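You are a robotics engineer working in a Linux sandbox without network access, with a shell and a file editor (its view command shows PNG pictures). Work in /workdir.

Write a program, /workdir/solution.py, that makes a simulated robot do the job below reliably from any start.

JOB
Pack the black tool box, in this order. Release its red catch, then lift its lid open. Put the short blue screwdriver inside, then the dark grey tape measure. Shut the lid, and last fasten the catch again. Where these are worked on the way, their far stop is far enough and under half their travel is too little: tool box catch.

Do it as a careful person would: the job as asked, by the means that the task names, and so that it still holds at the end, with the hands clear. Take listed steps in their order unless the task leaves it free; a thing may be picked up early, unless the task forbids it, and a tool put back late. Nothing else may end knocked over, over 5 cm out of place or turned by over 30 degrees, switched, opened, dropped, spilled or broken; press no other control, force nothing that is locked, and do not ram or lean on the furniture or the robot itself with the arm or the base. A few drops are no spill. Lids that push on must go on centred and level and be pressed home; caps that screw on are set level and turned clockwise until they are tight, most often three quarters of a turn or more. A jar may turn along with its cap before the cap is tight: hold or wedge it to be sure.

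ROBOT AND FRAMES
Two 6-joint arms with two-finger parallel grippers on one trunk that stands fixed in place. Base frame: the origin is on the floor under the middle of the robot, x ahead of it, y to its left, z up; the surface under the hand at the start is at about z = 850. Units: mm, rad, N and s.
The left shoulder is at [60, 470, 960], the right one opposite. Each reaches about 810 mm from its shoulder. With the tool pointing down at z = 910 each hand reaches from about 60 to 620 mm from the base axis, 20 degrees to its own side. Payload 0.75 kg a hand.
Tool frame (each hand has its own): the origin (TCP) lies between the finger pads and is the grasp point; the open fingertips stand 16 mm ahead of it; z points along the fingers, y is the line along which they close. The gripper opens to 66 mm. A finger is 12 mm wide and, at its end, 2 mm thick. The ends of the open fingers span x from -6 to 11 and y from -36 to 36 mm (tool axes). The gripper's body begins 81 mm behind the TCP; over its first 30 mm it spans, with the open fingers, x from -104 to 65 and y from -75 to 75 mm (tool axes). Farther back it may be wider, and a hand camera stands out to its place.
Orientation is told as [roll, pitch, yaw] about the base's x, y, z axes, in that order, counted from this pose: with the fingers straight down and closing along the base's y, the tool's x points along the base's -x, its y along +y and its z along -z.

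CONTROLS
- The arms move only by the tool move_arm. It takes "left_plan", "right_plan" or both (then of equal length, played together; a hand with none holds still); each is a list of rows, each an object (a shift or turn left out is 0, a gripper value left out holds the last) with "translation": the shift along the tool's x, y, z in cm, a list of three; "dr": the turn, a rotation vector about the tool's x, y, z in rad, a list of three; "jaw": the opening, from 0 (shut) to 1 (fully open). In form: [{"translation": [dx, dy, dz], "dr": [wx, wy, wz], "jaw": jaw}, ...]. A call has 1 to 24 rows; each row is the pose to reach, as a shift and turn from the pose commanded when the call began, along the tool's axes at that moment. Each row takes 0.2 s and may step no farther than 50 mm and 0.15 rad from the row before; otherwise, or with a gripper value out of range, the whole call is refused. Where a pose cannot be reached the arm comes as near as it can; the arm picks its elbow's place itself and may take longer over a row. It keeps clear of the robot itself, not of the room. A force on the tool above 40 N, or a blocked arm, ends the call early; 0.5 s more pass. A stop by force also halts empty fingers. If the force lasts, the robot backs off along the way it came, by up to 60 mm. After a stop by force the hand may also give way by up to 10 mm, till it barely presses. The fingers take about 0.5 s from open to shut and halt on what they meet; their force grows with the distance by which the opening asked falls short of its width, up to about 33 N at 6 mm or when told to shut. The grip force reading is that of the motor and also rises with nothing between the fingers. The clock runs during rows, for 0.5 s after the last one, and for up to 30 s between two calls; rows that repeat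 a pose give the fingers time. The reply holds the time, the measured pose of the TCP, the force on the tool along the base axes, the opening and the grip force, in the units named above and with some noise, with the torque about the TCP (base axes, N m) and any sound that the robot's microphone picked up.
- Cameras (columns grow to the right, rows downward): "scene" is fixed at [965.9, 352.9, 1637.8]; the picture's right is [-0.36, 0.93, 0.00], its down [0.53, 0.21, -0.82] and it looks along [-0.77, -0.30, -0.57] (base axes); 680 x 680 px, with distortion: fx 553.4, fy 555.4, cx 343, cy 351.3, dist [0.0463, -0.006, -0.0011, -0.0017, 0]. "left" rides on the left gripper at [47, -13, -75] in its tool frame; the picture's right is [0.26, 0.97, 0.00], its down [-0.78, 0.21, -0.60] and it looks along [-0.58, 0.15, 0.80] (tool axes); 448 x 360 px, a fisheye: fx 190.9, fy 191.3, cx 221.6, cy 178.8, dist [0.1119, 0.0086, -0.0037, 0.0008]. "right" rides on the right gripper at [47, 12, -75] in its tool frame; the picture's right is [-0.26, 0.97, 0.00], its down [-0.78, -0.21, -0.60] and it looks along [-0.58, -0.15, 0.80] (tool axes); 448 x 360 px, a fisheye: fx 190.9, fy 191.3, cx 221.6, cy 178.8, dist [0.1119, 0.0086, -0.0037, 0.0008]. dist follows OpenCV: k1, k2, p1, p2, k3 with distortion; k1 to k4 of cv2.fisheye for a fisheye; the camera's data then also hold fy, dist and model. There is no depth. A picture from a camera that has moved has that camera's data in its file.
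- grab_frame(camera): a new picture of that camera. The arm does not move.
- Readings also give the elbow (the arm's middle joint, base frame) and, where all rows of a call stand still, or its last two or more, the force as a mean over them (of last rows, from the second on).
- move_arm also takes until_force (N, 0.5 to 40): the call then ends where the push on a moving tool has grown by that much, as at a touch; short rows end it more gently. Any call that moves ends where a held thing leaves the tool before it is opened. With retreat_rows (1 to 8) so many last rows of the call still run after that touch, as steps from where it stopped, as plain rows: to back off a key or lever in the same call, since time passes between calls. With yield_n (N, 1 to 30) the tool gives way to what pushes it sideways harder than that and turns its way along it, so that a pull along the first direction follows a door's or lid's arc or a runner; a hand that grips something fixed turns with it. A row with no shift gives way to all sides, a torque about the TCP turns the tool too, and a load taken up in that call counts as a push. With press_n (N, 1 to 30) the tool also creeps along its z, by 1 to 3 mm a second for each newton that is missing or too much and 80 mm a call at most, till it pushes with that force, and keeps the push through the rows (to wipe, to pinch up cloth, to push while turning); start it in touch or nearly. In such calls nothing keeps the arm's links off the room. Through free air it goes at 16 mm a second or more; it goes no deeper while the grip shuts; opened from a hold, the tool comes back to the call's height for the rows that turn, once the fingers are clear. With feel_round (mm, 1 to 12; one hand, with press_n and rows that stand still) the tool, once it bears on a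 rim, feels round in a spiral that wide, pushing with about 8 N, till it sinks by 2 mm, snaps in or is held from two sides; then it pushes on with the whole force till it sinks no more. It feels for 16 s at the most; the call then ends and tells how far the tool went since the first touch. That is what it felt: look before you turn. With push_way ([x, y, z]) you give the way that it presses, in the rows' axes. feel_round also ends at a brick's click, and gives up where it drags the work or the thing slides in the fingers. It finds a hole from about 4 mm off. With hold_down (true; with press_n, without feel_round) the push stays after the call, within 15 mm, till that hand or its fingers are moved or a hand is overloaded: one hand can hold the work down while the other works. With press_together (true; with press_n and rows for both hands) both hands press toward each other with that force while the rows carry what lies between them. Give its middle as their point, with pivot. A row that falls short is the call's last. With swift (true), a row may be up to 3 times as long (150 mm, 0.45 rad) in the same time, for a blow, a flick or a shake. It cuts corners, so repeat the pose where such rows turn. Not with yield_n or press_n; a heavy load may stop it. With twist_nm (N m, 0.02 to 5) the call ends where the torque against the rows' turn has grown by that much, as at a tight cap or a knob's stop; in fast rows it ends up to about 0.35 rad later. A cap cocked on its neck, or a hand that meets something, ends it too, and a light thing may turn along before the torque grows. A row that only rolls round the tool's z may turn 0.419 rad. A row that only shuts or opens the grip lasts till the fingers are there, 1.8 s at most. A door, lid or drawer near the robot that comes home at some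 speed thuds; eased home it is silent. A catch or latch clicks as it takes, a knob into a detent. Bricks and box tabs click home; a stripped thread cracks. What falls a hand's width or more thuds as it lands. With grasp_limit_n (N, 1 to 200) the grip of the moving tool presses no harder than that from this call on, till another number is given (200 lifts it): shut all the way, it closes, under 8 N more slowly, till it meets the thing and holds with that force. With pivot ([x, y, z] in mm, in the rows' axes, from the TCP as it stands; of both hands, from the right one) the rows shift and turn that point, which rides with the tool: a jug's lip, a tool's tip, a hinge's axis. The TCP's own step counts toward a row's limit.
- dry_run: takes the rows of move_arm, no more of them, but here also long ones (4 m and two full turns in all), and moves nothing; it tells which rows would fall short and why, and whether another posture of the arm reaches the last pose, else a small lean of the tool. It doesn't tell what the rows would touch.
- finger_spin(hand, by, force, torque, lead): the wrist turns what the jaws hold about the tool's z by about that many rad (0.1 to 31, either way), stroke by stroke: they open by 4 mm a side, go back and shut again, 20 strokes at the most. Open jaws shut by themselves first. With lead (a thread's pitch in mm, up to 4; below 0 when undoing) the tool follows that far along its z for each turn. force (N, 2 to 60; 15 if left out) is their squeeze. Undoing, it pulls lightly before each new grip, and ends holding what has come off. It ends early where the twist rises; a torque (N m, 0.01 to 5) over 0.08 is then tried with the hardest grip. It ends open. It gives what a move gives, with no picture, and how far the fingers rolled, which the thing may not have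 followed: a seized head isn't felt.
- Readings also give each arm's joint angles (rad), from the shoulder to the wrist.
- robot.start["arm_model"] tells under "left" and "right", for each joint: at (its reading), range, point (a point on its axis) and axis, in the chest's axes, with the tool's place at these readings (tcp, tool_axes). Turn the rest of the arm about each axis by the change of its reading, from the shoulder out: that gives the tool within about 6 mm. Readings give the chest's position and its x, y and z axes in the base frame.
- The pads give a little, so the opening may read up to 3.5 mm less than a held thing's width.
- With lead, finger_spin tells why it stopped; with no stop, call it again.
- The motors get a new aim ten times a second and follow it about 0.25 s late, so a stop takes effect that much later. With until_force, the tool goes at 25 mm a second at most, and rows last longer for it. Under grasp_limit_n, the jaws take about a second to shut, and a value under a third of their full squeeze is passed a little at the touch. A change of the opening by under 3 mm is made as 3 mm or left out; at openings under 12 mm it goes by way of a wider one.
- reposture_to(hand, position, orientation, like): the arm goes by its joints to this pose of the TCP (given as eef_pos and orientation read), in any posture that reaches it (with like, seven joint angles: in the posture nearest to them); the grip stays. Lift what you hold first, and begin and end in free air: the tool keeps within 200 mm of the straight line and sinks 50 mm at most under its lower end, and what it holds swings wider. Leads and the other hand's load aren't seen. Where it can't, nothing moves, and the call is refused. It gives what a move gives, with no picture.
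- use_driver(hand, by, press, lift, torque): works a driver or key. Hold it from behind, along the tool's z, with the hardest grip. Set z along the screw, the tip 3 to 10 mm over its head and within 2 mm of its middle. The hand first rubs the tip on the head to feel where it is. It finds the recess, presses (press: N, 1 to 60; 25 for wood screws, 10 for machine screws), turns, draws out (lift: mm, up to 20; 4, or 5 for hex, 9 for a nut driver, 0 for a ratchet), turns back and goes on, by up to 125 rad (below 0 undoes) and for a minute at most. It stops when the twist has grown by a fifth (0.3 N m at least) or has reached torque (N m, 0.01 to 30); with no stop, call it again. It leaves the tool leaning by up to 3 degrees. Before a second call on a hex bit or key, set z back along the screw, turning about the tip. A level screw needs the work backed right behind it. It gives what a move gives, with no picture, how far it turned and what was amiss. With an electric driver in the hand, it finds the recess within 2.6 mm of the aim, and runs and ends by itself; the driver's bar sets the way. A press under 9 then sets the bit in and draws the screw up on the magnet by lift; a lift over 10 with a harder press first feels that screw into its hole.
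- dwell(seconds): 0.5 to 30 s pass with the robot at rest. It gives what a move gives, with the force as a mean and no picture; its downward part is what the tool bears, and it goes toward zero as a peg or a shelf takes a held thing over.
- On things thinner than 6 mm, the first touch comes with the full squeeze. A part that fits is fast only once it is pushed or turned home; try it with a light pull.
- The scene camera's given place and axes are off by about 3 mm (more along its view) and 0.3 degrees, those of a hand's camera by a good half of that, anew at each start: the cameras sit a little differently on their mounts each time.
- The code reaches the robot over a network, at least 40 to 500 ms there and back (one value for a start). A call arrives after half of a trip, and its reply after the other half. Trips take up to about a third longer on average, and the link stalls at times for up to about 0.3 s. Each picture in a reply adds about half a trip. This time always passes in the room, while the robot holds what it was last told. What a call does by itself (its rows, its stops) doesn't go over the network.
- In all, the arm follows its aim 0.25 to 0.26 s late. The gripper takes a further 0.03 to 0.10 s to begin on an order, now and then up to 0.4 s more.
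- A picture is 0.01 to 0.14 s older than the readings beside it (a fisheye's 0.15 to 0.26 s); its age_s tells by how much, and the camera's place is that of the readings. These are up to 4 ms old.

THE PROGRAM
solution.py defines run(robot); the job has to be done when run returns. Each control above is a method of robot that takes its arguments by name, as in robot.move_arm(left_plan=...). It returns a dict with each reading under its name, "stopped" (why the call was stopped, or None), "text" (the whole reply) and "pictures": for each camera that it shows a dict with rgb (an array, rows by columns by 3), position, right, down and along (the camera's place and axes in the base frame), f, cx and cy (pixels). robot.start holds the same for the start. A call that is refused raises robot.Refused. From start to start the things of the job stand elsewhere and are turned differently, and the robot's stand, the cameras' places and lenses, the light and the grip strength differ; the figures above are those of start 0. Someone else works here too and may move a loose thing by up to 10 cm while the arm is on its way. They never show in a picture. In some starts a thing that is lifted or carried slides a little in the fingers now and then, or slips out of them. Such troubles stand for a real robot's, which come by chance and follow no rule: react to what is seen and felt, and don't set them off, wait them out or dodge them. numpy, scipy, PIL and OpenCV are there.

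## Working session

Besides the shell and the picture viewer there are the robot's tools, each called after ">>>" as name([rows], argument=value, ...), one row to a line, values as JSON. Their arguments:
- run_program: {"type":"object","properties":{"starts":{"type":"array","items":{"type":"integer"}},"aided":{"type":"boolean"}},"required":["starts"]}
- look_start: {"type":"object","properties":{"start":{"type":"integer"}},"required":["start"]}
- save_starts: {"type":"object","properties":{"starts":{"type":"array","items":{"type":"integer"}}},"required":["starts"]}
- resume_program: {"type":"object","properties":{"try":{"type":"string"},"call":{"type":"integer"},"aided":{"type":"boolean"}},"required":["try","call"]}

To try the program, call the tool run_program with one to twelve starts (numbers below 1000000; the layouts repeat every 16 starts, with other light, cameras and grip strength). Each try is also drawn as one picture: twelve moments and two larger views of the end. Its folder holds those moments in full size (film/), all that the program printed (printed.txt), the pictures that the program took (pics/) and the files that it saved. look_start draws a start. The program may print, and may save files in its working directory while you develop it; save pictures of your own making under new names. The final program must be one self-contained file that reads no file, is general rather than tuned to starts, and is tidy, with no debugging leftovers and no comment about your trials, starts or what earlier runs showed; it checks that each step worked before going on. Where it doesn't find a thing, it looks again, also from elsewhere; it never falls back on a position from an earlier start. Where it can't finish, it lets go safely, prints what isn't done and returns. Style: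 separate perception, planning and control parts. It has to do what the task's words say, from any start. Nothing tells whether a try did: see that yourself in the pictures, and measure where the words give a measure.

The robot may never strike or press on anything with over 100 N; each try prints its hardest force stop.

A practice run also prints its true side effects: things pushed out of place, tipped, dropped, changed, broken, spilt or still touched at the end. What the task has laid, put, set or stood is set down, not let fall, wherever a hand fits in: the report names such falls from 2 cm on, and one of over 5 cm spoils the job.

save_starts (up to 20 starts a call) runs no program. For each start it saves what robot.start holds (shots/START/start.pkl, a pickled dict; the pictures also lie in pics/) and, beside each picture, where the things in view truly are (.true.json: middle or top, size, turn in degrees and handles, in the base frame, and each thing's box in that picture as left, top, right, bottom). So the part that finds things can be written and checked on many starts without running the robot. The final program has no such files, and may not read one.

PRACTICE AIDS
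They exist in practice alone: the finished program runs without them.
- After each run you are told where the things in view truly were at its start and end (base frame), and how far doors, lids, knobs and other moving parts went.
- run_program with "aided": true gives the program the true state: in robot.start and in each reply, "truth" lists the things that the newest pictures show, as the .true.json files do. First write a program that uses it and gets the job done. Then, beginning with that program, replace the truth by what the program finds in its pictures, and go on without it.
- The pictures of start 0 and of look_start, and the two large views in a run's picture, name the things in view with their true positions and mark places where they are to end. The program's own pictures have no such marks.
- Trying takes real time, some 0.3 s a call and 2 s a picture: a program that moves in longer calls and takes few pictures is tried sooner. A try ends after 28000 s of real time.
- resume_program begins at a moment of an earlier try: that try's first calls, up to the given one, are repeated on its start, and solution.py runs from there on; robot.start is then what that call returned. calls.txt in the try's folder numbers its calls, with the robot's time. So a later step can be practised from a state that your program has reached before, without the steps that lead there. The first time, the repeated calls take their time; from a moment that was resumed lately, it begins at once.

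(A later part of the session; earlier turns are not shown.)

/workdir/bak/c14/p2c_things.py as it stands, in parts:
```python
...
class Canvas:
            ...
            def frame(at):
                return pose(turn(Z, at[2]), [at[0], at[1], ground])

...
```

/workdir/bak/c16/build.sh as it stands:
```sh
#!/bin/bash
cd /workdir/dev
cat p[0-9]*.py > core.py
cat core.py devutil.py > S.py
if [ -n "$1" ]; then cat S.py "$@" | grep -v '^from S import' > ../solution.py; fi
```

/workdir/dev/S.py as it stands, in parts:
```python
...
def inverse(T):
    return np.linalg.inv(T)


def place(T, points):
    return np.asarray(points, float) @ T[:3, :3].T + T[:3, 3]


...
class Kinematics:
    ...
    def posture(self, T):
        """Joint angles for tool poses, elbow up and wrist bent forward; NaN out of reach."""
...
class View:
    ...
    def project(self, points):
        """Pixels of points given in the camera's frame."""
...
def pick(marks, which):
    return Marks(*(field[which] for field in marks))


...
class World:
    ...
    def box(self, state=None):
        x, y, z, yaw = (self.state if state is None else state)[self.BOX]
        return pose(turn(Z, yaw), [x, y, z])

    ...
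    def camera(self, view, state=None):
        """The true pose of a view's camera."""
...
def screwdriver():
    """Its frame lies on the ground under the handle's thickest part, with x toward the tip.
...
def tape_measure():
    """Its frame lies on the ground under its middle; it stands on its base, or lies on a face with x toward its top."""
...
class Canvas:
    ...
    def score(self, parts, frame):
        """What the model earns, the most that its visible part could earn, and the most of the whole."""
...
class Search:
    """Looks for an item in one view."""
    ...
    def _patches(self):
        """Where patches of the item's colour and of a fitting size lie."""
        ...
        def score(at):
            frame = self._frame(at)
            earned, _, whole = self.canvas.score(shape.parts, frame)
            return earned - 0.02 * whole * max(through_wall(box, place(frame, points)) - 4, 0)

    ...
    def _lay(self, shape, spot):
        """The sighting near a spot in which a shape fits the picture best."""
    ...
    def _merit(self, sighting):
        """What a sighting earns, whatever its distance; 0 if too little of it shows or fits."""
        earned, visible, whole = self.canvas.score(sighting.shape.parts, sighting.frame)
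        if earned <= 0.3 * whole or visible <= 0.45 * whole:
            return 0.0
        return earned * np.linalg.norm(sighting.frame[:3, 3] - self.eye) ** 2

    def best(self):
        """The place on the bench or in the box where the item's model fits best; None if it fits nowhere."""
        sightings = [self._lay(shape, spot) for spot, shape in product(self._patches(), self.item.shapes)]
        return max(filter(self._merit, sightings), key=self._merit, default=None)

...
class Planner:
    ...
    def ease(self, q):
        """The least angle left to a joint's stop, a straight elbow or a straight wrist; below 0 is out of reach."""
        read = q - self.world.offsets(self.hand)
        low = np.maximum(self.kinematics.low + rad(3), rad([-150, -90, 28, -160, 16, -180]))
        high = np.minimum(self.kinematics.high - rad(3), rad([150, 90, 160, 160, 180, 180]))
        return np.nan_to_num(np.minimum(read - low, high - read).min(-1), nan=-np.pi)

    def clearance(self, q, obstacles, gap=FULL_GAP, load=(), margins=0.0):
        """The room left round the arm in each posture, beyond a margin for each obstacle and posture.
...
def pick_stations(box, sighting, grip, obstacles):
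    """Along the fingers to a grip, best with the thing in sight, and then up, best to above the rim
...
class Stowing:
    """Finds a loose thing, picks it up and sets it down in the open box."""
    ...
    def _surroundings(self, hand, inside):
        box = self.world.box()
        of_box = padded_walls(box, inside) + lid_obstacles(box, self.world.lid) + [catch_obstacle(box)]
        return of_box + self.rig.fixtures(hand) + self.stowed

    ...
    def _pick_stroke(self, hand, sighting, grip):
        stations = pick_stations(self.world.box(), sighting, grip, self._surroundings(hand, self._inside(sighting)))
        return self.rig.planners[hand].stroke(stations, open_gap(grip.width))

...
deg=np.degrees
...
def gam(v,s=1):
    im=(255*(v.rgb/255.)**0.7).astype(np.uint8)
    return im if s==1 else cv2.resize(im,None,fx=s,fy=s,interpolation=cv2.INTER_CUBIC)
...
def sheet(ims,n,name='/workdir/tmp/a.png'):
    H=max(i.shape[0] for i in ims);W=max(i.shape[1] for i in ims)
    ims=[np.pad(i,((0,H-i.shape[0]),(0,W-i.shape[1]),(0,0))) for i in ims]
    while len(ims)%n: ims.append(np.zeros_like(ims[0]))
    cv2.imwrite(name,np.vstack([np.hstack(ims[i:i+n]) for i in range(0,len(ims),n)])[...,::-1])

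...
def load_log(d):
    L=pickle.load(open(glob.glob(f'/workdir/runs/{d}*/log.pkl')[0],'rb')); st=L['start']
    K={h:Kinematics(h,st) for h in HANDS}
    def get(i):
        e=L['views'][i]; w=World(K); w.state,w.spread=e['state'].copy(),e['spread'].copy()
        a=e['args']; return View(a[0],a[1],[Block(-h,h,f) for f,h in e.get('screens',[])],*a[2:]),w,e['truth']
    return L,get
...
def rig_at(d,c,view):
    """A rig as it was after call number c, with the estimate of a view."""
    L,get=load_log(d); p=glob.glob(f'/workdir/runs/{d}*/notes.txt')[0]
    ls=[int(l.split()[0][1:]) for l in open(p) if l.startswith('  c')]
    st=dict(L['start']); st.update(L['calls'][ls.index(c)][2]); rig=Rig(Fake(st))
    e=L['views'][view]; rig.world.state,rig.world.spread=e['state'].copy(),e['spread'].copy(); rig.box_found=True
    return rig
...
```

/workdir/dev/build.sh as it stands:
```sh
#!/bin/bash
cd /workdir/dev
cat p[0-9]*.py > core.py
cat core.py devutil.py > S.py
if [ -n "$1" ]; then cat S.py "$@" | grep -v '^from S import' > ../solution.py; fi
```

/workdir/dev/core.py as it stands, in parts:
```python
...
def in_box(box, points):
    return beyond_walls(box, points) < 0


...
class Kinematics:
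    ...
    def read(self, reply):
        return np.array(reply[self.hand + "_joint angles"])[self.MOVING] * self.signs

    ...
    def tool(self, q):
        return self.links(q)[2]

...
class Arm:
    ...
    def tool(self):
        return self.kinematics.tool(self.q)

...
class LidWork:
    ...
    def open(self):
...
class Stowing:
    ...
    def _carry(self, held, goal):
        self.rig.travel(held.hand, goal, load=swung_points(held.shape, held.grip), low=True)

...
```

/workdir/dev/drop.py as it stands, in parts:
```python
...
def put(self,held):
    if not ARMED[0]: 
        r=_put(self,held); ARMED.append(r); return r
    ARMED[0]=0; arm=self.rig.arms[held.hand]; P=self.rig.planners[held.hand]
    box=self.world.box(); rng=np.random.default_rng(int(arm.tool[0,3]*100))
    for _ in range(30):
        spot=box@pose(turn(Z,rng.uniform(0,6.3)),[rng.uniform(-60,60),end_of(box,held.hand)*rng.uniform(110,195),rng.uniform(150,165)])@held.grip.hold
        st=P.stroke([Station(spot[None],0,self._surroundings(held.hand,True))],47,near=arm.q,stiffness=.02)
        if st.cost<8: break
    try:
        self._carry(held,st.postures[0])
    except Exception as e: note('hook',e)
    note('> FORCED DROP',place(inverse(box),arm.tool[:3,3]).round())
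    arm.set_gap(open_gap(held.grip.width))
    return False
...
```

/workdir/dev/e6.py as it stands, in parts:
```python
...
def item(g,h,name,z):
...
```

```bash
cd /workdir/dev; python - <<'E'
s=open('drop.py').read()
s=s.replace("""    try:
        self._carry(held,st.postures[0])""","""    try:
        if in_box(box,arm.tool[:3,3]): self._carry(held,st.postures[0])""")
open('drop2.py','w').write(s)
E
./build.sh dbg.py drop2.py
```

```text
(no output)
```

>>> run_program(starts=[2048,2052,2058,2061], aided=true)

```text
start 2048: the program ran to its end; ended at 460 s after 213 calls; force stops 0; side effects: stubby screwdriver is still touched; picture: runs/027_start2048/film.png
truly, at the start (base frame, mm): tool box catch middle [455.0, -68.0, 961.0], turned to 0.0 degrees (shut 0.0, open 70.0); tool box lid middle [346.0, -89.0, 996.0], turned to -0.0 degrees (shut 0.0, open 105.0); stubby screwdriver middle [274.0, 339.0, 866.0], turned 138.0 degrees; tool box middle [342.0, -90.0, 912.0], turned -165.0 degrees; tape measure middle [317.0, -409.0, 883.0], turned -82.0 degrees; press ram middle [720.0, 500.0, 1074.0], slid to -0.0 (shut 0.0, open 42.0); press lever middle [741.0, 441.0, 1227.0], turned to -0.0 degrees (shut 0.0, open 95.0)
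truly, at the end (base frame, mm): tool box catch middle [459.0, -83.0, 938.0], turned to 70.0 degrees (shut 0.0, open 70.0); tool box lid middle [195.0, -131.0, 1063.0], turned to 105.0 degrees (shut 0.0, open 105.0); tool box middle [342.0, -91.0, 912.0], turned -165.0 degrees; tape measure middle [390.0, -183.0, 886.0], turned 93.0 degrees
truly, parts that move: tool box catch turns from 0 (shut) to 70 (open) degrees: 0 at the start, 0 to 70 on the way, 70 at the end; tool box lid turns from 0 (shut) to 105 (open) degrees: -0 at the start, -0 to 105 on the way, 105 at the end; press ram slides from 0 (shut) to 42 (open) mm: -0 at the start, -0 to -0 on the way, -0 at the end; press lever turns from 0 (shut) to 95 (open) degrees: -0 at the start, -0 to -0 on the way, -0 at the end; bronze bush of cover one slides from 0 (shut) to 14 (open) mm: 0 at the start, 0 to 0 on the way, 0 at the end; right bench drawer slides from 0 (shut) to 380 (open) mm: 0 at the start, 0 to 0 on the way, 0 at the end; heater switch turns from 0 (shut) to 90 (open) degrees: 0 at the start, 0 to 0 on the way, 0 at the end; bronze bush of cover two slides from 0 (shut) to 14 (open) mm: 0 at the start, 0 to 0 on the way, 0 at the end
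RESULT scre 0 TROUBLE the screwdriver can't be got hold of 42
RESULT tape 0 ok 52
The tape measure slipped into the box and couldn't be set down anew.
RESULT tape 1 LEFT 260
The tool box is packed and fastened.

start 2052: the program ran to its end; ended at 423 s after 198 calls; force stops 0; side effects: stubby screwdriver was dropped, not set down; stubby screwdriver was let fall 15 cm into its place; picture: runs/027_start2052/film.png
truly, at the start (base frame, mm): tool box catch middle [189.0, -41.0, 961.0], turned to 0.0 degrees (shut 0.0, open 70.0); tool box lid middle [300.0, -50.0, 996.0], turned to -0.0 degrees (shut 0.0, open 105.0); stubby screwdriver middle [363.0, 256.0, 866.0], turned -100.0 degrees; tool box middle [304.0, -50.0, 912.0], turned 0.0 degrees; tape measure middle [330.0, -351.0, 883.0], turned 109.0 degrees; grease tin middle [510.0, -100.0, 869.0], turned -90.0 degrees; bronze bush of cover one middle [500.0, 270.0, 884.0], slid to 0.0 (shut 0.0, open 14.0); press ram middle [720.0, 450.0, 1074.0], slid to -0.0 (shut 0.0, open 42.0); bearing cover middle [500.0, 270.0, 865.0], turned -90.0 degrees; ball bearing middle [500.0, 20.0, 859.0], turned -90.0 degrees; press lever middle [741.0, 390.0, 1227.0], turned to -0.0 degrees (shut 0.0, open 95.0)
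truly, at the end (base frame, mm): tool box catch middle [189.0, -27.0, 938.0], turned to 70.0 degrees (shut 0.0, open 70.0); tool box lid middle [457.0, -51.0, 1063.0], turned to 105.0 degrees (shut 0.0, open 105.0); stubby screwdriver middle [317.0, 42.0, 869.0], turned 1.0 degrees; tool box middle [304.0, -51.0, 912.0], turned 0.0 degrees; tape measure middle [332.0, -109.0, 886.0], turned -46.0 degrees; bronze bush of cover one middle [500.0, 270.0, 884.0], slid to 0.0 (shut 0.0, open 14.0); bearing cover middle [500.0, 270.0, 865.0], turned -90.0 degrees; press ram middle [720.0, 450.0, 1074.0], slid to -0.0 (shut 0.0, open 42.0)
truly, parts that move: tool box catch turns from 0 (shut) to 70 (open) degrees: 0 at the start, 0 to 70 on the way, 70 at the end; tool box lid turns from 0 (shut) to 105 (open) degrees: -0 at the start, -0 to 105 on the way, 105 at the end; bronze bush of cover one slides from 0 (shut) to 14 (open) mm: 0 at the start, 0 to 0 on the way, 0 at the end; press ram slides from 0 (shut) to 42 (open) mm: -0 at the start, -0 to -0 on the way, -0 at the end; press lever turns from 0 (shut) to 95 (open) degrees: -0 at the start, -0 to -0 on the way, -0 at the end; bronze bush of cover two slides from 0 (shut) to 14 (open) mm: 0 at the start, 0 to 0 on the way, 0 at the end; right bench drawer slides from 0 (shut) to 380 (open) mm: 0 at the start, 0 to 0 on the way, 0 at the end; left bench drawer slides from 0 (shut) to 380 (open) mm: 0 at the start, 0 to 0 on the way, 0 at the end
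RESULT scre 0 ok 55
RESULT scre 1 ok 60
RESULT scre 2 ok 64
RESULT tape 0 ok 56
RESULT tape 1 ok 76
RESULT tape 2 TROUBLE the tape measure can't be got hold of 8
The tool box is packed and fastened.

start 2058: the program ran to its end; ended at 512 s after 245 calls; force stops 0; side effects: stubby screwdriver was dropped, not set down; stubby screwdriver was let fall 14 cm into its place; picture: runs/027_start2058/film.png
truly, at the start (base frame, mm): tool box catch middle [200.0, 59.0, 961.0], turned to 0.0 degrees (shut 0.0, open 70.0); tool box lid middle [311.0, 50.0, 996.0], turned to -0.0 degrees (shut 0.0, open 105.0); stubby screwdriver middle [326.0, 305.0, 866.0], turned -32.0 degrees; tool box middle [315.0, 50.0, 912.0], turned 0.0 degrees; tape measure middle [396.0, -291.0, 883.0], turned 147.0 degrees; ball bearing middle [511.0, 120.0, 859.0], turned -90.0 degrees; bronze bush of cover one middle [511.0, 370.0, 884.0], slid to 0.0 (shut 0.0, open 14.0); ball bearing middle [541.0, 230.0, 859.0], turned -90.0 degrees; bearing cover middle [511.0, 370.0, 865.0], turned -90.0 degrees; grease tin middle [521.0, 0.0, 869.0], turned -90.0 degrees
truly, at the end (base frame, mm): tool box catch middle [203.0, 71.0, 938.0], turned to 70.0 degrees (shut 0.0, open 70.0); tool box lid middle [471.0, 48.0, 1063.0], turned to 105.0 degrees (shut 0.0, open 105.0); stubby screwdriver middle [311.0, 103.0, 867.0], turned -5.0 degrees; tool box middle [318.0, 48.0, 912.0], turned 0.0 degrees; tape measure middle [305.0, -40.0, 886.0], turned 1.0 degrees; bronze bush of cover one middle [511.0, 370.0, 884.0], slid to 0.0 (shut 0.0, open 14.0); bearing cover middle [511.0, 370.0, 865.0], turned -90.0 degrees
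truly, parts that move: tool box catch turns from 0 (shut) to 70 (open) degrees: 0 at the start, 0 to 70 on the way, 70 at the end; tool box lid turns from 0 (shut) to 105 (open) degrees: -0 at the start, -0 to 105 on the way, 105 at the end; bronze bush of cover one slides from 0 (shut) to 14 (open) mm: 0 at the start, 0 to 0 on the way, 0 at the end; press ram slides from 0 (shut) to 42 (open) mm: -0 at the start, -0 to -0 on the way, -0 at the end; press lever turns from 0 (shut) to 95 (open) degrees: -0 at the start, -0 to -0 on the way, -0 at the end; bronze bush of cover two slides from 0 (shut) to 14 (open) mm: 0 at the start, 0 to 0 on the way, 0 at the end; left bench drawer slides from 0 (shut) to 380 (open) mm: 0 at the start, 0 to 0 on the way, 0 at the end; right bench drawer slides from 0 (shut) to 380 (open) mm: 0 at the start, 0 to 0 on the way, 0 at the end
RESULT scre 0 ok 55
RESULT scre 1 ok 82
RESULT scre 2 ok 66
RESULT tape 0 ok 86
RESULT tape 1 ok 60
RESULT tape 2 ok 58
The tool box is packed and fastened.

start 2061: the program ran to its end; ended at 554 s after 246 calls; force stops 0; side effects: stubby screwdriver was dropped, not set down; tape measure was dropped, not set down; stubby screwdriver was let fall 14 cm into its place; tape measure was let fall 12 cm into its place; picture: runs/027_start2061/film.png
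truly, at the start (base frame, mm): tool box catch middle [431.0, -103.0, 961.0], turned to 0.0 degrees (shut 0.0, open 70.0); tool box lid middle [321.0, -88.0, 996.0], turned to -0.0 degrees (shut 0.0, open 105.0); stubby screwdriver middle [310.0, 271.0, 866.0], turned -163.0 degrees; tool box middle [317.0, -88.0, 912.0], turned 177.0 degrees; tape measure middle [268.0, -367.0, 883.0], turned 134.0 degrees; grease tin middle [514.0, -150.0, 869.0], turned -90.0 degrees; press ram middle [720.0, 400.0, 1074.0], slid to -0.0 (shut 0.0, open 42.0); ball bearing middle [504.0, -30.0, 859.0], turned -90.0 degrees; bronze bush of cover one middle [504.0, 220.0, 884.0], slid to 0.0 (shut 0.0, open 14.0)
truly, at the end (base frame, mm): tool box catch middle [428.0, -118.0, 938.0], turned to 70.0 degrees (shut 0.0, open 70.0); tool box lid middle [162.0, -79.0, 1063.0], turned to 105.0 degrees (shut 0.0, open 105.0); stubby screwdriver middle [321.0, 7.0, 869.0], turned 137.0 degrees; tool box middle [314.0, -88.0, 912.0], turned 177.0 degrees; tape measure middle [320.0, -180.0, 886.0], turned -16.0 degrees; bronze bush of cover one middle [504.0, 220.0, 884.0], slid to 0.0 (shut 0.0, open 14.0); press ram middle [720.0, 400.0, 1074.0], slid to -0.0 (shut 0.0, open 42.0)
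truly, parts that move: tool box catch turns from 0 (shut) to 70 (open) degrees: 0 at the start, 0 to 70 on the way, 70 at the end; tool box lid turns from 0 (shut) to 105 (open) degrees: -0 at the start, -0 to 105 on the way, 105 at the end; press ram slides from 0 (shut) to 42 (open) mm: -0 at the start, -0 to -0 on the way, -0 at the end; bronze bush of cover one slides from 0 (shut) to 14 (open) mm: 0 at the start, 0 to 0 on the way, 0 at the end; bronze bush of cover two slides from 0 (shut) to 14 (open) mm: 0 at the start, 0 to 0 on the way, 0 at the end; left bench drawer slides from 0 (shut) to 380 (open) mm: 0 at the start, 0 to 0 on the way, 0 at the end; press lever turns from 0 (shut) to 95 (open) degrees: -0 at the start, -0 to -0 on the way, -0 at the end; right bench drawer slides from 0 (shut) to 380 (open) mm: 0 at the start, 0 to 0 on the way, 0 at the end
RESULT scre 0 ok 53
RESULT scre 1 ok 59
RESULT scre 2 ok 105
RESULT tape 0 ok 62
RESULT tape 1 ok 87
RESULT tape 2 ok 88
The tool box is packed and fastened.
```

```bash
cd /workdir/dev; python ds.py 027_start2048 | cut -c1-140 | head -40; echo; python ds.py 027_start2052 | tail -8| cut -c1-140; tail -22 ../runs/027_start2052/notes.txt | cut -c1-150
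```

```text
50   grip ('left', 33.0, [[-0.34, 0.0, -0.94], [1.13, -0.0, 19.61]]) [56, 411, 16] yaw123 tilt0 box[345, -90]
58 DROP
71   grip None [-30, 497, -89] yaw-111 tilt6 box[345, -90]
71   _drag screwdriver [-30, 497, -89] yaw-111 tilt6 box[345, -90] gap 66.0 56.0
71   RESULT TROUBLE the scr [-30, 497, -89] yaw-111 tilt6 box[345, -90] gap 66.0 56.0
72   grip ('right', 32.0, [[-0.26, 0.0, -0.97], [0.0, 0.0, 52.0]]) [-110, -301, 33] yaw-97 tilt1 box[345, -90]
81 DROP
82   grip ('right', 32.0, [[-0.26, 0.0, -0.97], [0.0, 0.0, 52.0]]) [-149, -338, 33] yaw-90 tilt1 box[345, -90]
93   _release [25, -120, 40] yaw-104 tilt1 box[345, -90] gap 66.0 31.6
95   RESULT ok [26, -119, 36] yaw-105 tilt1 box[345, -90] gap 66.0 45.6
99   grip ('right', 32.0, [[-0.26, 0.0, -0.97], [0.0, 0.0, 52.0]]) [26, -119, 36] yaw-105 tilt1 box[345, -90]
111 DROP
114   grip None [49, -150, 36] yaw70 tilt1 box[345, -90]
114   _drag tape measure [49, -150, 36] yaw70 tilt1 box[345, -90] gap 66.0 53.7
124   grip None [15, -104, 36] yaw79 tilt1 box[345, -90]
124   _drag tape measure [15, -104, 36] yaw79 tilt1 box[345, -90] gap 66.0 33.0
136   grip None [14, -104, 36] yaw79 tilt0 box[345, -90]
136   _drag tape measure [14, -104, 36] yaw79 tilt0 box[345, -90] gap 66.0 33.0
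143   grip None [19, -106, 36] yaw78 tilt1 box[345, -90]
143   _drag tape measure [19, -106, 36] yaw78 tilt1 box[345, -90] gap 66.0 33.0
152   grip None [18, -104, 36] yaw78 tilt1 box[345, -90]
152   _drag tape measure [18, -104, 36] yaw78 tilt1 box[345, -90] gap 66.0 33.0
161   grip None [19, -104, 36] yaw78 tilt0 box[345, -90]
161   _drag tape measure [19, -104, 36] yaw78 tilt0 box[345, -90] gap 66.0 33.0
170   grip None [19, -104, 36] yaw78 tilt1 box[345, -89]
170   _drag tape measure [19, -104, 36] yaw78 tilt1 box[345, -89] gap 66.0 33.0
178   grip None [18, -103, 36] yaw78 tilt1 box[345, -89]
178   _drag tape measure [18, -103, 36] yaw78 tilt1 box[345, -89] gap 66.0 33.0
185   grip None [18, -103, 36] yaw78 tilt1 box[345, -89]
185   _drag tape measure [18, -103, 36] yaw78 tilt1 box[345, -89] gap 66.0 33.0
195   grip None [18, -103, 36] yaw78 tilt1 box[345, -89]
195   _drag tape measure [18, -103, 36] yaw78 tilt1 box[345, -89] gap 66.0 33.0
203   grip None [18, -103, 36] yaw78 tilt0 box[345, -89]
203   _drag tape measure [18, -103, 36] yaw78 tilt0 box[345, -89] gap 66.0 33.0
211   RESULT LEFT [18, -102, 36] yaw78 tilt1 box[345, -89] gap 66.0 33.0

164   grip ('right', 32.0, [[0.0, 0.0, -1.0], [0.0, 0.0, 42.0]]) [5, 91, 36] yaw1 tilt1 box[300, -50]
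177 DROP
178   grip ('right', 32.0, [[0.5, 0.0, -0.87], [0.0, 0.0, 52.0]]) [-46, 143, 36] yaw124 tilt1 box[300, -50]
190   _release [-32, 59, 37] yaw134 tilt1 box[300, -50] gap 65.8 31.7
194   RESULT ok [-32, 58, 36] yaw134 tilt1 box[300, -50] gap 65.8 65.8
198   grip None [-32, 58, 36] yaw134 tilt1 box[300, -50]
198   _drag tape measure [-32, 58, 36] yaw134 tilt1 box[300, -50] gap 65.8 65.8
198   RESULT TROUBLE the tap [-32, 58, 36] yaw134 tilt1 box[300, -50] gap 65.8 65.8
  c189 move_arm r rows17 t406 pos[327.0, -119.0, 905.0] F[1.0, 3.0, 4.0] gap31.7 g30.5 stop=None   70.0 105.0
  c190 move_arm r rows4 t408 pos[328.0, -118.0, 900.0] F[2.0, 10.0, 12.0] gap31.7 g31.1 stop=None   70.0 105.0
> _release  
  c191 move_arm r rows4 t409 pos[328.0, -118.0, 897.0] F[-1.0, -2.0, 4.0] gap45.8 g0.1 stop=None   70.0 105.0
  c192 move_arm r rows11 t412 pos[328.0, -175.0, 1058.0] F[0.0, 2.0, -8.0] gap45.8 g0.1 stop=None   70.0 105.0
> _find tape measure right
  view 54 right
  SEE tape [332.0, -109.0, 886.0] -46.0 1 []
  c194 move_arm r rows7 t414 pos[298.0, -166.0, 1122.0] F[1.0, 1.0, -8.0] gap65.8 g0.1 stop=None   70.0 105.0
  view 55 right
  SEE tape [332.0, -109.0, 886.0] -46.0 1 [([330.0, -115.0], -45, 32)]
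> RESULT ok
> stow tape measure
> _find tape measure
  c196 move_arm r rows9 t418 pos[301.0, -396.0, 1119.0] F[12.0, 4.0, 9.0] gap65.8 g0.0 stop=None   70.0 105.0
  view 56 right
  SEE tape [332.0, -109.0, 886.0] -46.0 1 [([753.0, -521.0], 58, 64)]
> _choose_grip tape measure 
  c198 move_arm r rows16 t423 pos[303.0, -463.0, 1186.0] F[-10.0, 1.0, -12.0] gap65.8 g0.1 stop=None   70.0 105.0
  grip None
> _drag tape measure 
> RESULT TROUBLE the tape measure can't be got hold of
```

View /workdir/runs/027_start2048/film.png

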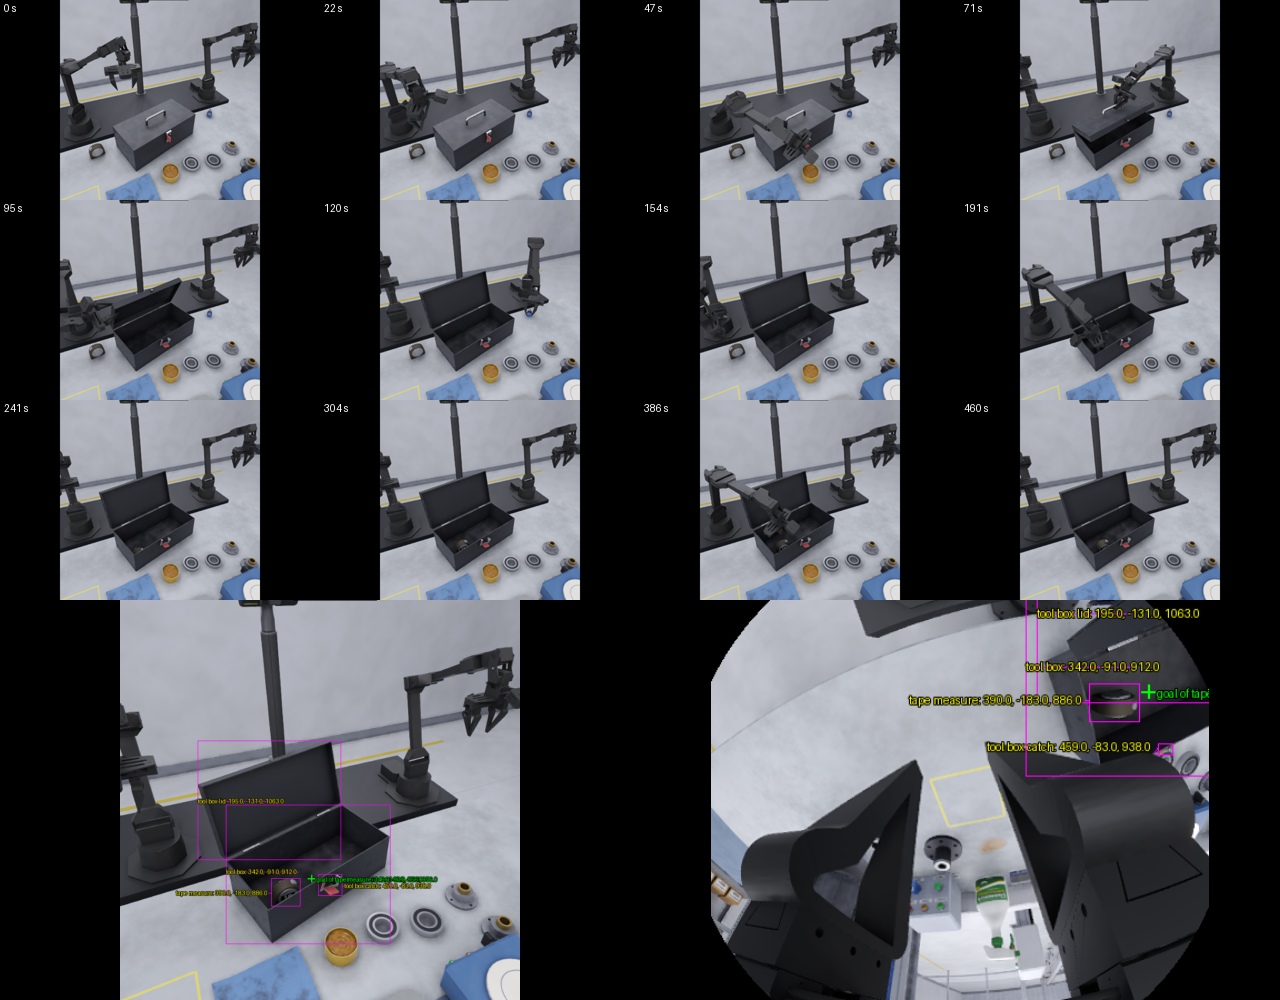

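```bash
cd /workdir/dev; grep -E '^  (view|SEE)' ../runs/027_start2048/notes.txt | tail -26 | paste - - | cut -c1-130; cat > c8.py <<'E'
from S import *
ims=[]
for a in sys.argv[2:]:
    d,i=a.split(':'); L,get=load_log(d); v,w,t=get(int(i)); item=tape_measure() if sys.argv[1]=='t' else screwdriver()
    s=Search(w,v,item); im=gam(v,2)
    for spot in s._patches():
        for k,sh in enumerate(item.shapes):
            g=s._lay(sh,spot); e=s.canvas.score(sh.parts,g.frame)
            print(a,spot.round(),k,g.frame[:2,3].round(),round(deg(np.arctan2(g.frame[1,0],g.frame[0,0]))),np.round(e),round(s._merit(g)/1e6))
            if s._merit(g):
              for p in sh.parts:
                px=v.project(place(inverse(w.camera(v))@g.frame,p.points)); cv2.polylines(im,[cv2.convexHull(np.round(px*2).astype(np.int32))],True,[(0,255,0),(255,255,0)][k],1)
    ims.append(im)
sheet(ims,2)
E
python c8.py t 027_start2052:56 027_start2048:40
```

```text
  view 33 right	  SEE tape [401.0, -198.0, 886.0] -90.0 1 [([401.0, -199.0], -91, 32)]
  view 34 right	  SEE tape [432.0, -222.0, 886.0] 85.0 1 [([432.0, -226.0], 84, 32)]
  view 35 right	  SEE tape [387.0, -187.0, 886.0] 94.0 1 [([389.0, -192.0], 90, 32)]
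  view 36 right	  SEE tape [386.0, -187.0, 886.0] 94.0 0 [([388.0, -190.0], 93, 32)]
  view 37 right	  SEE tape [391.0, -187.0, 886.0] 93.0 1 [([393.0, -191.0], 92, 32)]
  view 38 right	  SEE tape [390.0, -186.0, 886.0] 93.0 1 [([393.0, -190.0], 92, 32)]
  view 39 right	  SEE tape [391.0, -185.0, 886.0] 93.0 0 [([392.0, -190.0], 93, 32)]
  view 40 right	  SEE tape [391.0, -185.0, 886.0] 93.0 1 [([392.0, -188.0], 88, 32)]
  view 41 right	  SEE tape [390.0, -184.0, 886.0] 93.0 1 [([392.0, -188.0], 88, 32)]
  view 42 right	  SEE tape [390.0, -184.0, 886.0] 93.0 1 [([392.0, -187.0], 90, 32)]
  view 43 right	  SEE tape [390.0, -184.0, 886.0] 93.0 1 [([391.0, -187.0], 93, 32)]
  view 44 right	  SEE tape [390.0, -184.0, 886.0] 93.0 0 [([392.0, -186.0], 88, 32)]
  view 45 right	  SEE tape [390.0, -183.0, 886.0] 93.0 1 [([392.0, -186.0], 91, 32)]
027_start2052:56 [ 698. -509.  884.] 0 [ 746. -515.] -171 [121. 364. 648.] 0
027_start2052:56 [ 698. -509.  884.] 1 [ 753. -521.] 58 [202. 386. 660.] 68
027_start2048:40 [ 397. -190.  884.] 0 [ 392. -188.] 88 [1606. 2104. 2380.] 84
027_start2048:40 [ 397. -190.  884.] 1 [ 432. -191.] -3 [ 434. 1636. 2254.] 0
027_start2048:40 [ 581. -116.  884.] 0 [ 532. -138.] 6 [  23.  126. 1424.] 0
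027_start2048:40 [ 581. -116.  884.] 1 [ 551. -108.] 150 [  -0.  127. 1280.] 0
```

View /workdir/tmp/a.png

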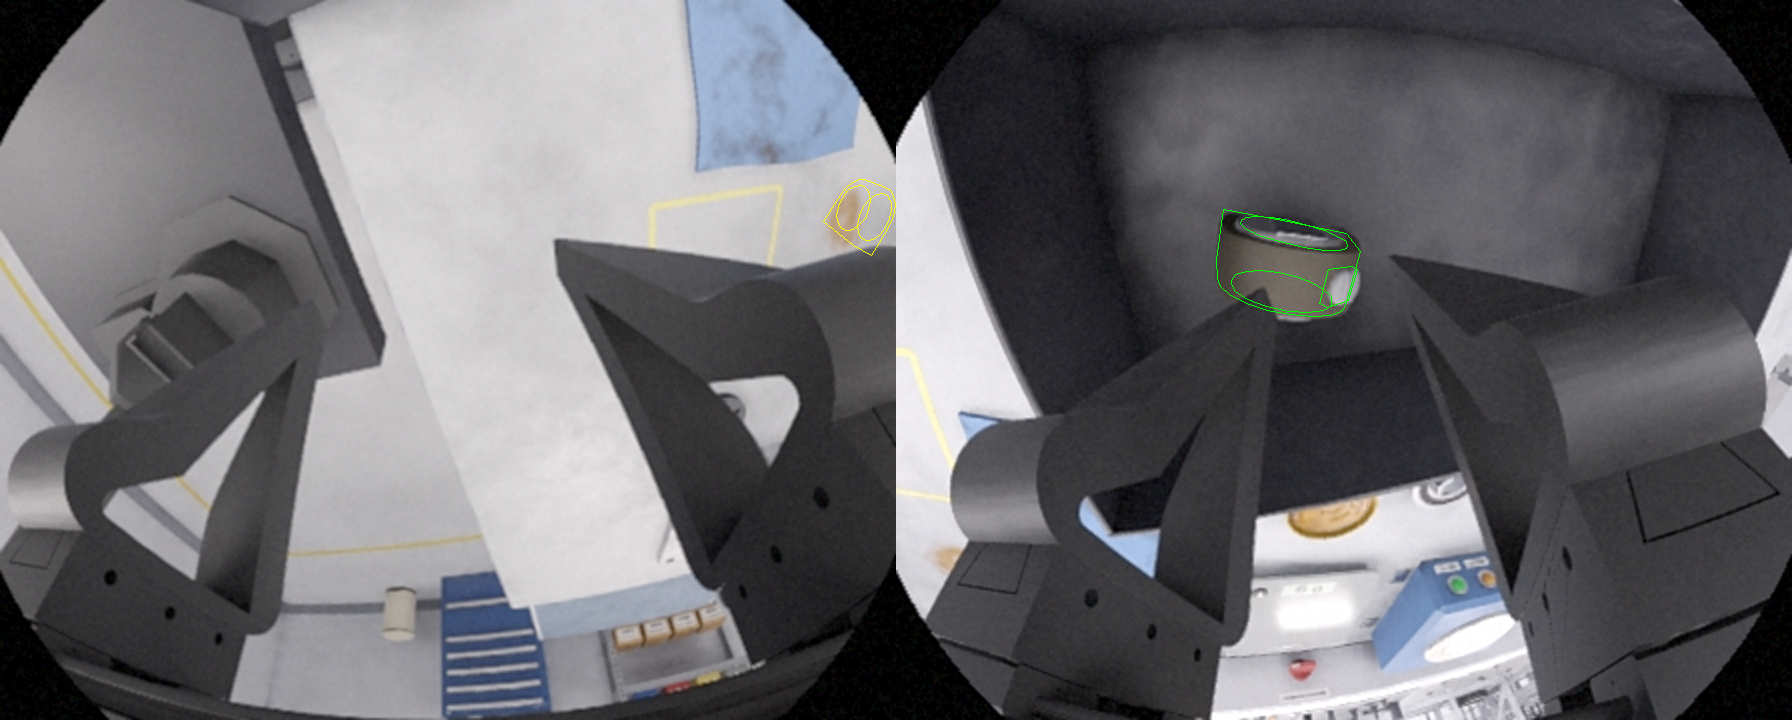

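```bash
cd /workdir/dev; cat > c9.py <<'E'
from S import *
d='027_start2048'
for c,view in ((170,41),(99,33)):
    try: rig=rig_at(d,c,view)
    except Exception as e: print(e); continue
    L,get=load_log(d); v,w,t=get(view); item=tape_measure(); sg=Search(w,v,item).best(); St=Stowing(rig)
    rig.arms['left'].link.reply['left_joint angles']=L['start']['left_joint angles']
    h='right'; P=rig.planners[h]; box=rig.world.box(); print(place(inverse(box),sg.frame[:3,3]).round())
    for g in sg.shape.grips:
        sts=pick_stations(box,sg,g,St._surroundings(h,True)); out=[]
        for s in sts:
            q=P.kinematics.posture(s.poses); e=deg(P.ease(q)); cl=[P.clearance(x,s.obstacles,54)[0] if k>0 else np.nan for x,k in zip(q,e)]
            k=np.nanargmax(np.nan_to_num(np.minimum(e,cl),nan=-99)); out.append((round(e[k]),cl[k].round() if e[k]>0 else None))
        if min(o[0] for o in out)>-15 and abs(g.pick[1,2])<.01: print(g.pick[:3,2].round(2),g.pick[:3,0].round(1),g.pick[2,3].round(),' '.join(f'{a}/{b}' for a,b in out),St._pick_stroke(h,sg,g).cost)
E
python c9.py
```

```text
[  21. -105.    3.]
[ 0.  0. -1.] [-1.  0. -0.] 42.0 38/38.0 49/13.0 46/-7.0 46/-7.0 47/18.0 31/59.0 inf
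[-0.  0. -1.] [ 1. -0. -0.] 42.0 38/38.0 46/13.0 46/-7.0 46/-7.0 46/18.0 31/59.0 inf
[ 0.26  0.   -0.97] [-1.   0.  -0.3] 42.0 51/46.0 45/15.0 36/-4.0 36/-4.0 48/20.0 44/58.0 inf
[ 0.26  0.   -0.97] [ 1.  -0.   0.3] 42.0 51/46.0 45/15.0 36/-4.0 36/-4.0 48/20.0 44/57.0 inf
[-0.26  0.   -0.97] [-1.   0.   0.3] 42.0 23/16.0 34/-2.0 39/-12.0 39/-12.0 33/8.0 17/40.0 inf
[-0.26  0.   -0.97] [ 1.  -0.  -0.3] 42.0 23/16.0 34/-2.0 38/-12.0 38/-12.0 33/8.0 17/40.0 inf
[ 0.5   0.   -0.87] [-0.9  0.  -0.5] 42.0 47/46.0 37/3.0 29/-9.0 29/-9.0 39/24.0 53/62.0 inf
[ 0.5   0.   -0.87] [ 0.9 -0.   0.5] 42.0 47/46.0 37/9.0 29/-13.0 29/-13.0 39/24.0 53/62.0 inf
[-0.5   0.   -0.87] [-0.9  0.   0.5] 42.0 7/-24.0 19/-31.0 30/-33.0 30/-33.0 19/-13.0 4/13.0 inf
[-0.5   0.   -0.87] [ 0.9 -0.  -0.5] 42.0 7/-24.0 19/-31.0 30/-33.0 30/-33.0 19/-13.0 4/13.0 inf
[ 0.71  0.   -0.71] [-0.7  0.  -0.7] 42.0 44/33.0 36/-14.0 29/-15.0 29/-15.0 36/1.0 47/54.0 inf
[ 0.71  0.   -0.71] [ 0.7 -0.   0.7] 42.0 44/35.0 36/-14.0 29/-15.0 29/-15.0 36/5.0 47/54.0 inf
[ 0.  0. -1.] [-1.  0. -0.] 52.0 36/41.0 48/16.0 47/-3.0 47/-3.0 45/22.0 29/62.0 inf
[-0.  0. -1.] [ 1. -0. -0.] 52.0 36/41.0 46/16.0 46/-3.0 46/-3.0 45/22.0 29/62.0 inf
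[ 0.26  0.   -0.97] [-1.   0.  -0.3] 52.0 49/50.0 47/19.0 38/-0.0 38/-0.0 50/24.0 42/61.0 inf
[ 0.26  0.   -0.97] [ 1.  -0.   0.3] 52.0 49/50.0 47/19.0 38/-0.0 38/-0.0 50/24.0 42/59.0 inf
[-0.26  0.   -0.97] [-1.   0.   0.3] 52.0 21/18.0 33/1.0 40/-11.0 40/-11.0 31/11.0 16/39.0 inf
[-0.26  0.   -0.97] [ 1.  -0.  -0.3] 52.0 21/18.0 33/1.0 38/-11.0 38/-11.0 31/11.0 16/39.0 inf
[ 0.5   0.   -0.87] [-0.9  0.  -0.5] 52.0 49/48.0 38/10.0 30/-9.0 30/-9.0 41/27.0 53/52.0 inf
[ 0.5   0.   -0.87] [ 0.9 -0.   0.5] 52.0 49/48.0 38/16.0 30/-13.0 30/-13.0 41/27.0 52/66.0 inf
[-0.5   0.   -0.87] [-0.9  0.   0.5] 52.0 5/-25.0 17/-31.0 28/-30.0 28/-30.0 18/-11.0 3/13.0 inf
[-0.5   0.   -0.87] [ 0.9 -0.  -0.5] 52.0 5/-25.0 17/-31.0 28/-30.0 28/-30.0 18/-11.0 3/13.0 inf
[ 0.71  0.   -0.71] [-0.7  0.  -0.7] 52.0 45/39.0 37/-11.0 30/-15.0 30/-15.0 37/11.0 48/57.0 inf
[ 0.71  0.   -0.71] [ 0.7 -0.   0.7] 52.0 45/37.0 37/-7.0 30/-15.0 30/-15.0 37/8.0 48/57.0 inf
[  26. -118.    3.]
[ 0.  0. -1.] [-1.  0. -0.] 42.0 38/38.0 47/14.0 46/-5.0 46/-5.0 47/19.0 31/59.0 inf
[-0.  0. -1.] [ 1. -0. -0.] 42.0 38/38.0 49/14.0 46/-5.0 46/-5.0 47/19.0 31/59.0 inf
[ 0.26  0.   -0.97] [-1.   0.  -0.3] 42.0 23/17.0 35/-0.0 40/-10.0 40/-10.0 34/9.0 17/40.0 inf
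[ 0.26  0.   -0.97] [ 1.  -0.   0.3] 42.0 23/17.0 35/-0.0 40/-10.0 40/-10.0 34/9.0 17/40.0 inf
[-0.26  0.   -0.97] [-1.   0.   0.3] 42.0 51/48.0 45/21.0 37/-1.0 37/-1.0 49/23.0 44/57.0 inf
[-0.26  0.   -0.97] [ 1.  -0.  -0.3] 42.0 50/46.0 45/20.0 37/-2.0 37/-2.0 49/23.0 44/58.0 inf
[ 0.5   0.   -0.87] [-0.9  0.  -0.5] 42.0 9/-20.0 20/-28.0 31/-29.0 31/-29.0 20/-11.0 4/13.0 inf
[ 0.5   0.   -0.87] [ 0.9 -0.   0.5] 42.0 9/-20.0 20/-28.0 31/-29.0 31/-29.0 20/-11.0 4/13.0 inf
[-0.5   0.   -0.87] [-0.9  0.   0.5] 42.0 48/49.0 38/1.0 30/-15.0 30/-15.0 40/32.0 52/67.0 inf
[-0.5   0.   -0.87] [ 0.9 -0.  -0.5] 42.0 48/43.0 38/-2.0 30/-14.0 30/-14.0 40/26.0 52/67.0 inf
[-0.71  0.   -0.71] [-0.7  0.   0.7] 42.0 45/33.0 38/-14.0 31/-15.0 31/-15.0 38/11.0 49/63.0 inf
[-0.71  0.   -0.71] [ 0.7 -0.  -0.7] 42.0 45/27.0 38/-14.0 31/-15.0 31/-15.0 38/1.0 49/63.0 inf
[ 0.  0. -1.] [-1.  0. -0.] 52.0 36/42.0 47/17.0 47/-2.0 47/-2.0 45/23.0 29/62.0 inf
[-0.  0. -1.] [ 1. -0. -0.] 52.0 36/42.0 48/17.0 47/-2.0 47/-2.0 45/23.0 29/62.0 inf
[ 0.26  0.   -0.97] [-1.   0.  -0.3] 52.0 22/20.0 33/3.0 40/-9.0 40/-9.0 32/12.0 16/39.0 inf
[ 0.26  0.   -0.97] [ 1.  -0.   0.3] 52.0 22/20.0 33/3.0 40/-9.0 40/-9.0 32/12.0 16/39.0 inf
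[-0.26  0.   -0.97] [-1.   0.   0.3] 52.0 49/54.0 47/24.0 38/5.0 38/5.0 50/27.0 42/59.0 2.135535368215999
[-0.26  0.   -0.97] [ 1.  -0.  -0.3] 52.0 49/49.0 47/24.0 38/1.0 38/1.0 50/27.0 42/61.0 inf
[ 0.5   0.   -0.87] [-0.9  0.  -0.5] 52.0 7/-21.0 18/-28.0 29/-29.0 29/-29.0 19/-9.0 3/13.0 inf
[ 0.5   0.   -0.87] [ 0.9 -0.   0.5] 52.0 7/-21.0 18/-28.0 29/-29.0 29/-29.0 19/-9.0 3/13.0 inf
[-0.5   0.   -0.87] [-0.9  0.   0.5] 52.0 50/56.0 40/8.0 31/-10.0 31/-10.0 42/35.0 50/70.0 inf
[-0.5   0.   -0.87] [ 0.9 -0.  -0.5] 52.0 50/51.0 40/2.0 31/-14.0 31/-14.0 42/35.0 53/52.0 inf
[-0.71  0.   -0.71] [-0.7  0.   0.7] 52.0 47/41.0 39/-10.0 32/-15.0 32/-15.0 39/18.0 50/65.0 inf
[-0.71  0.   -0.71] [ 0.7 -0.  -0.7] 52.0 47/36.0 39/-14.0 32/-15.0 32/-15.0 39/11.0 50/65.0 inf
```

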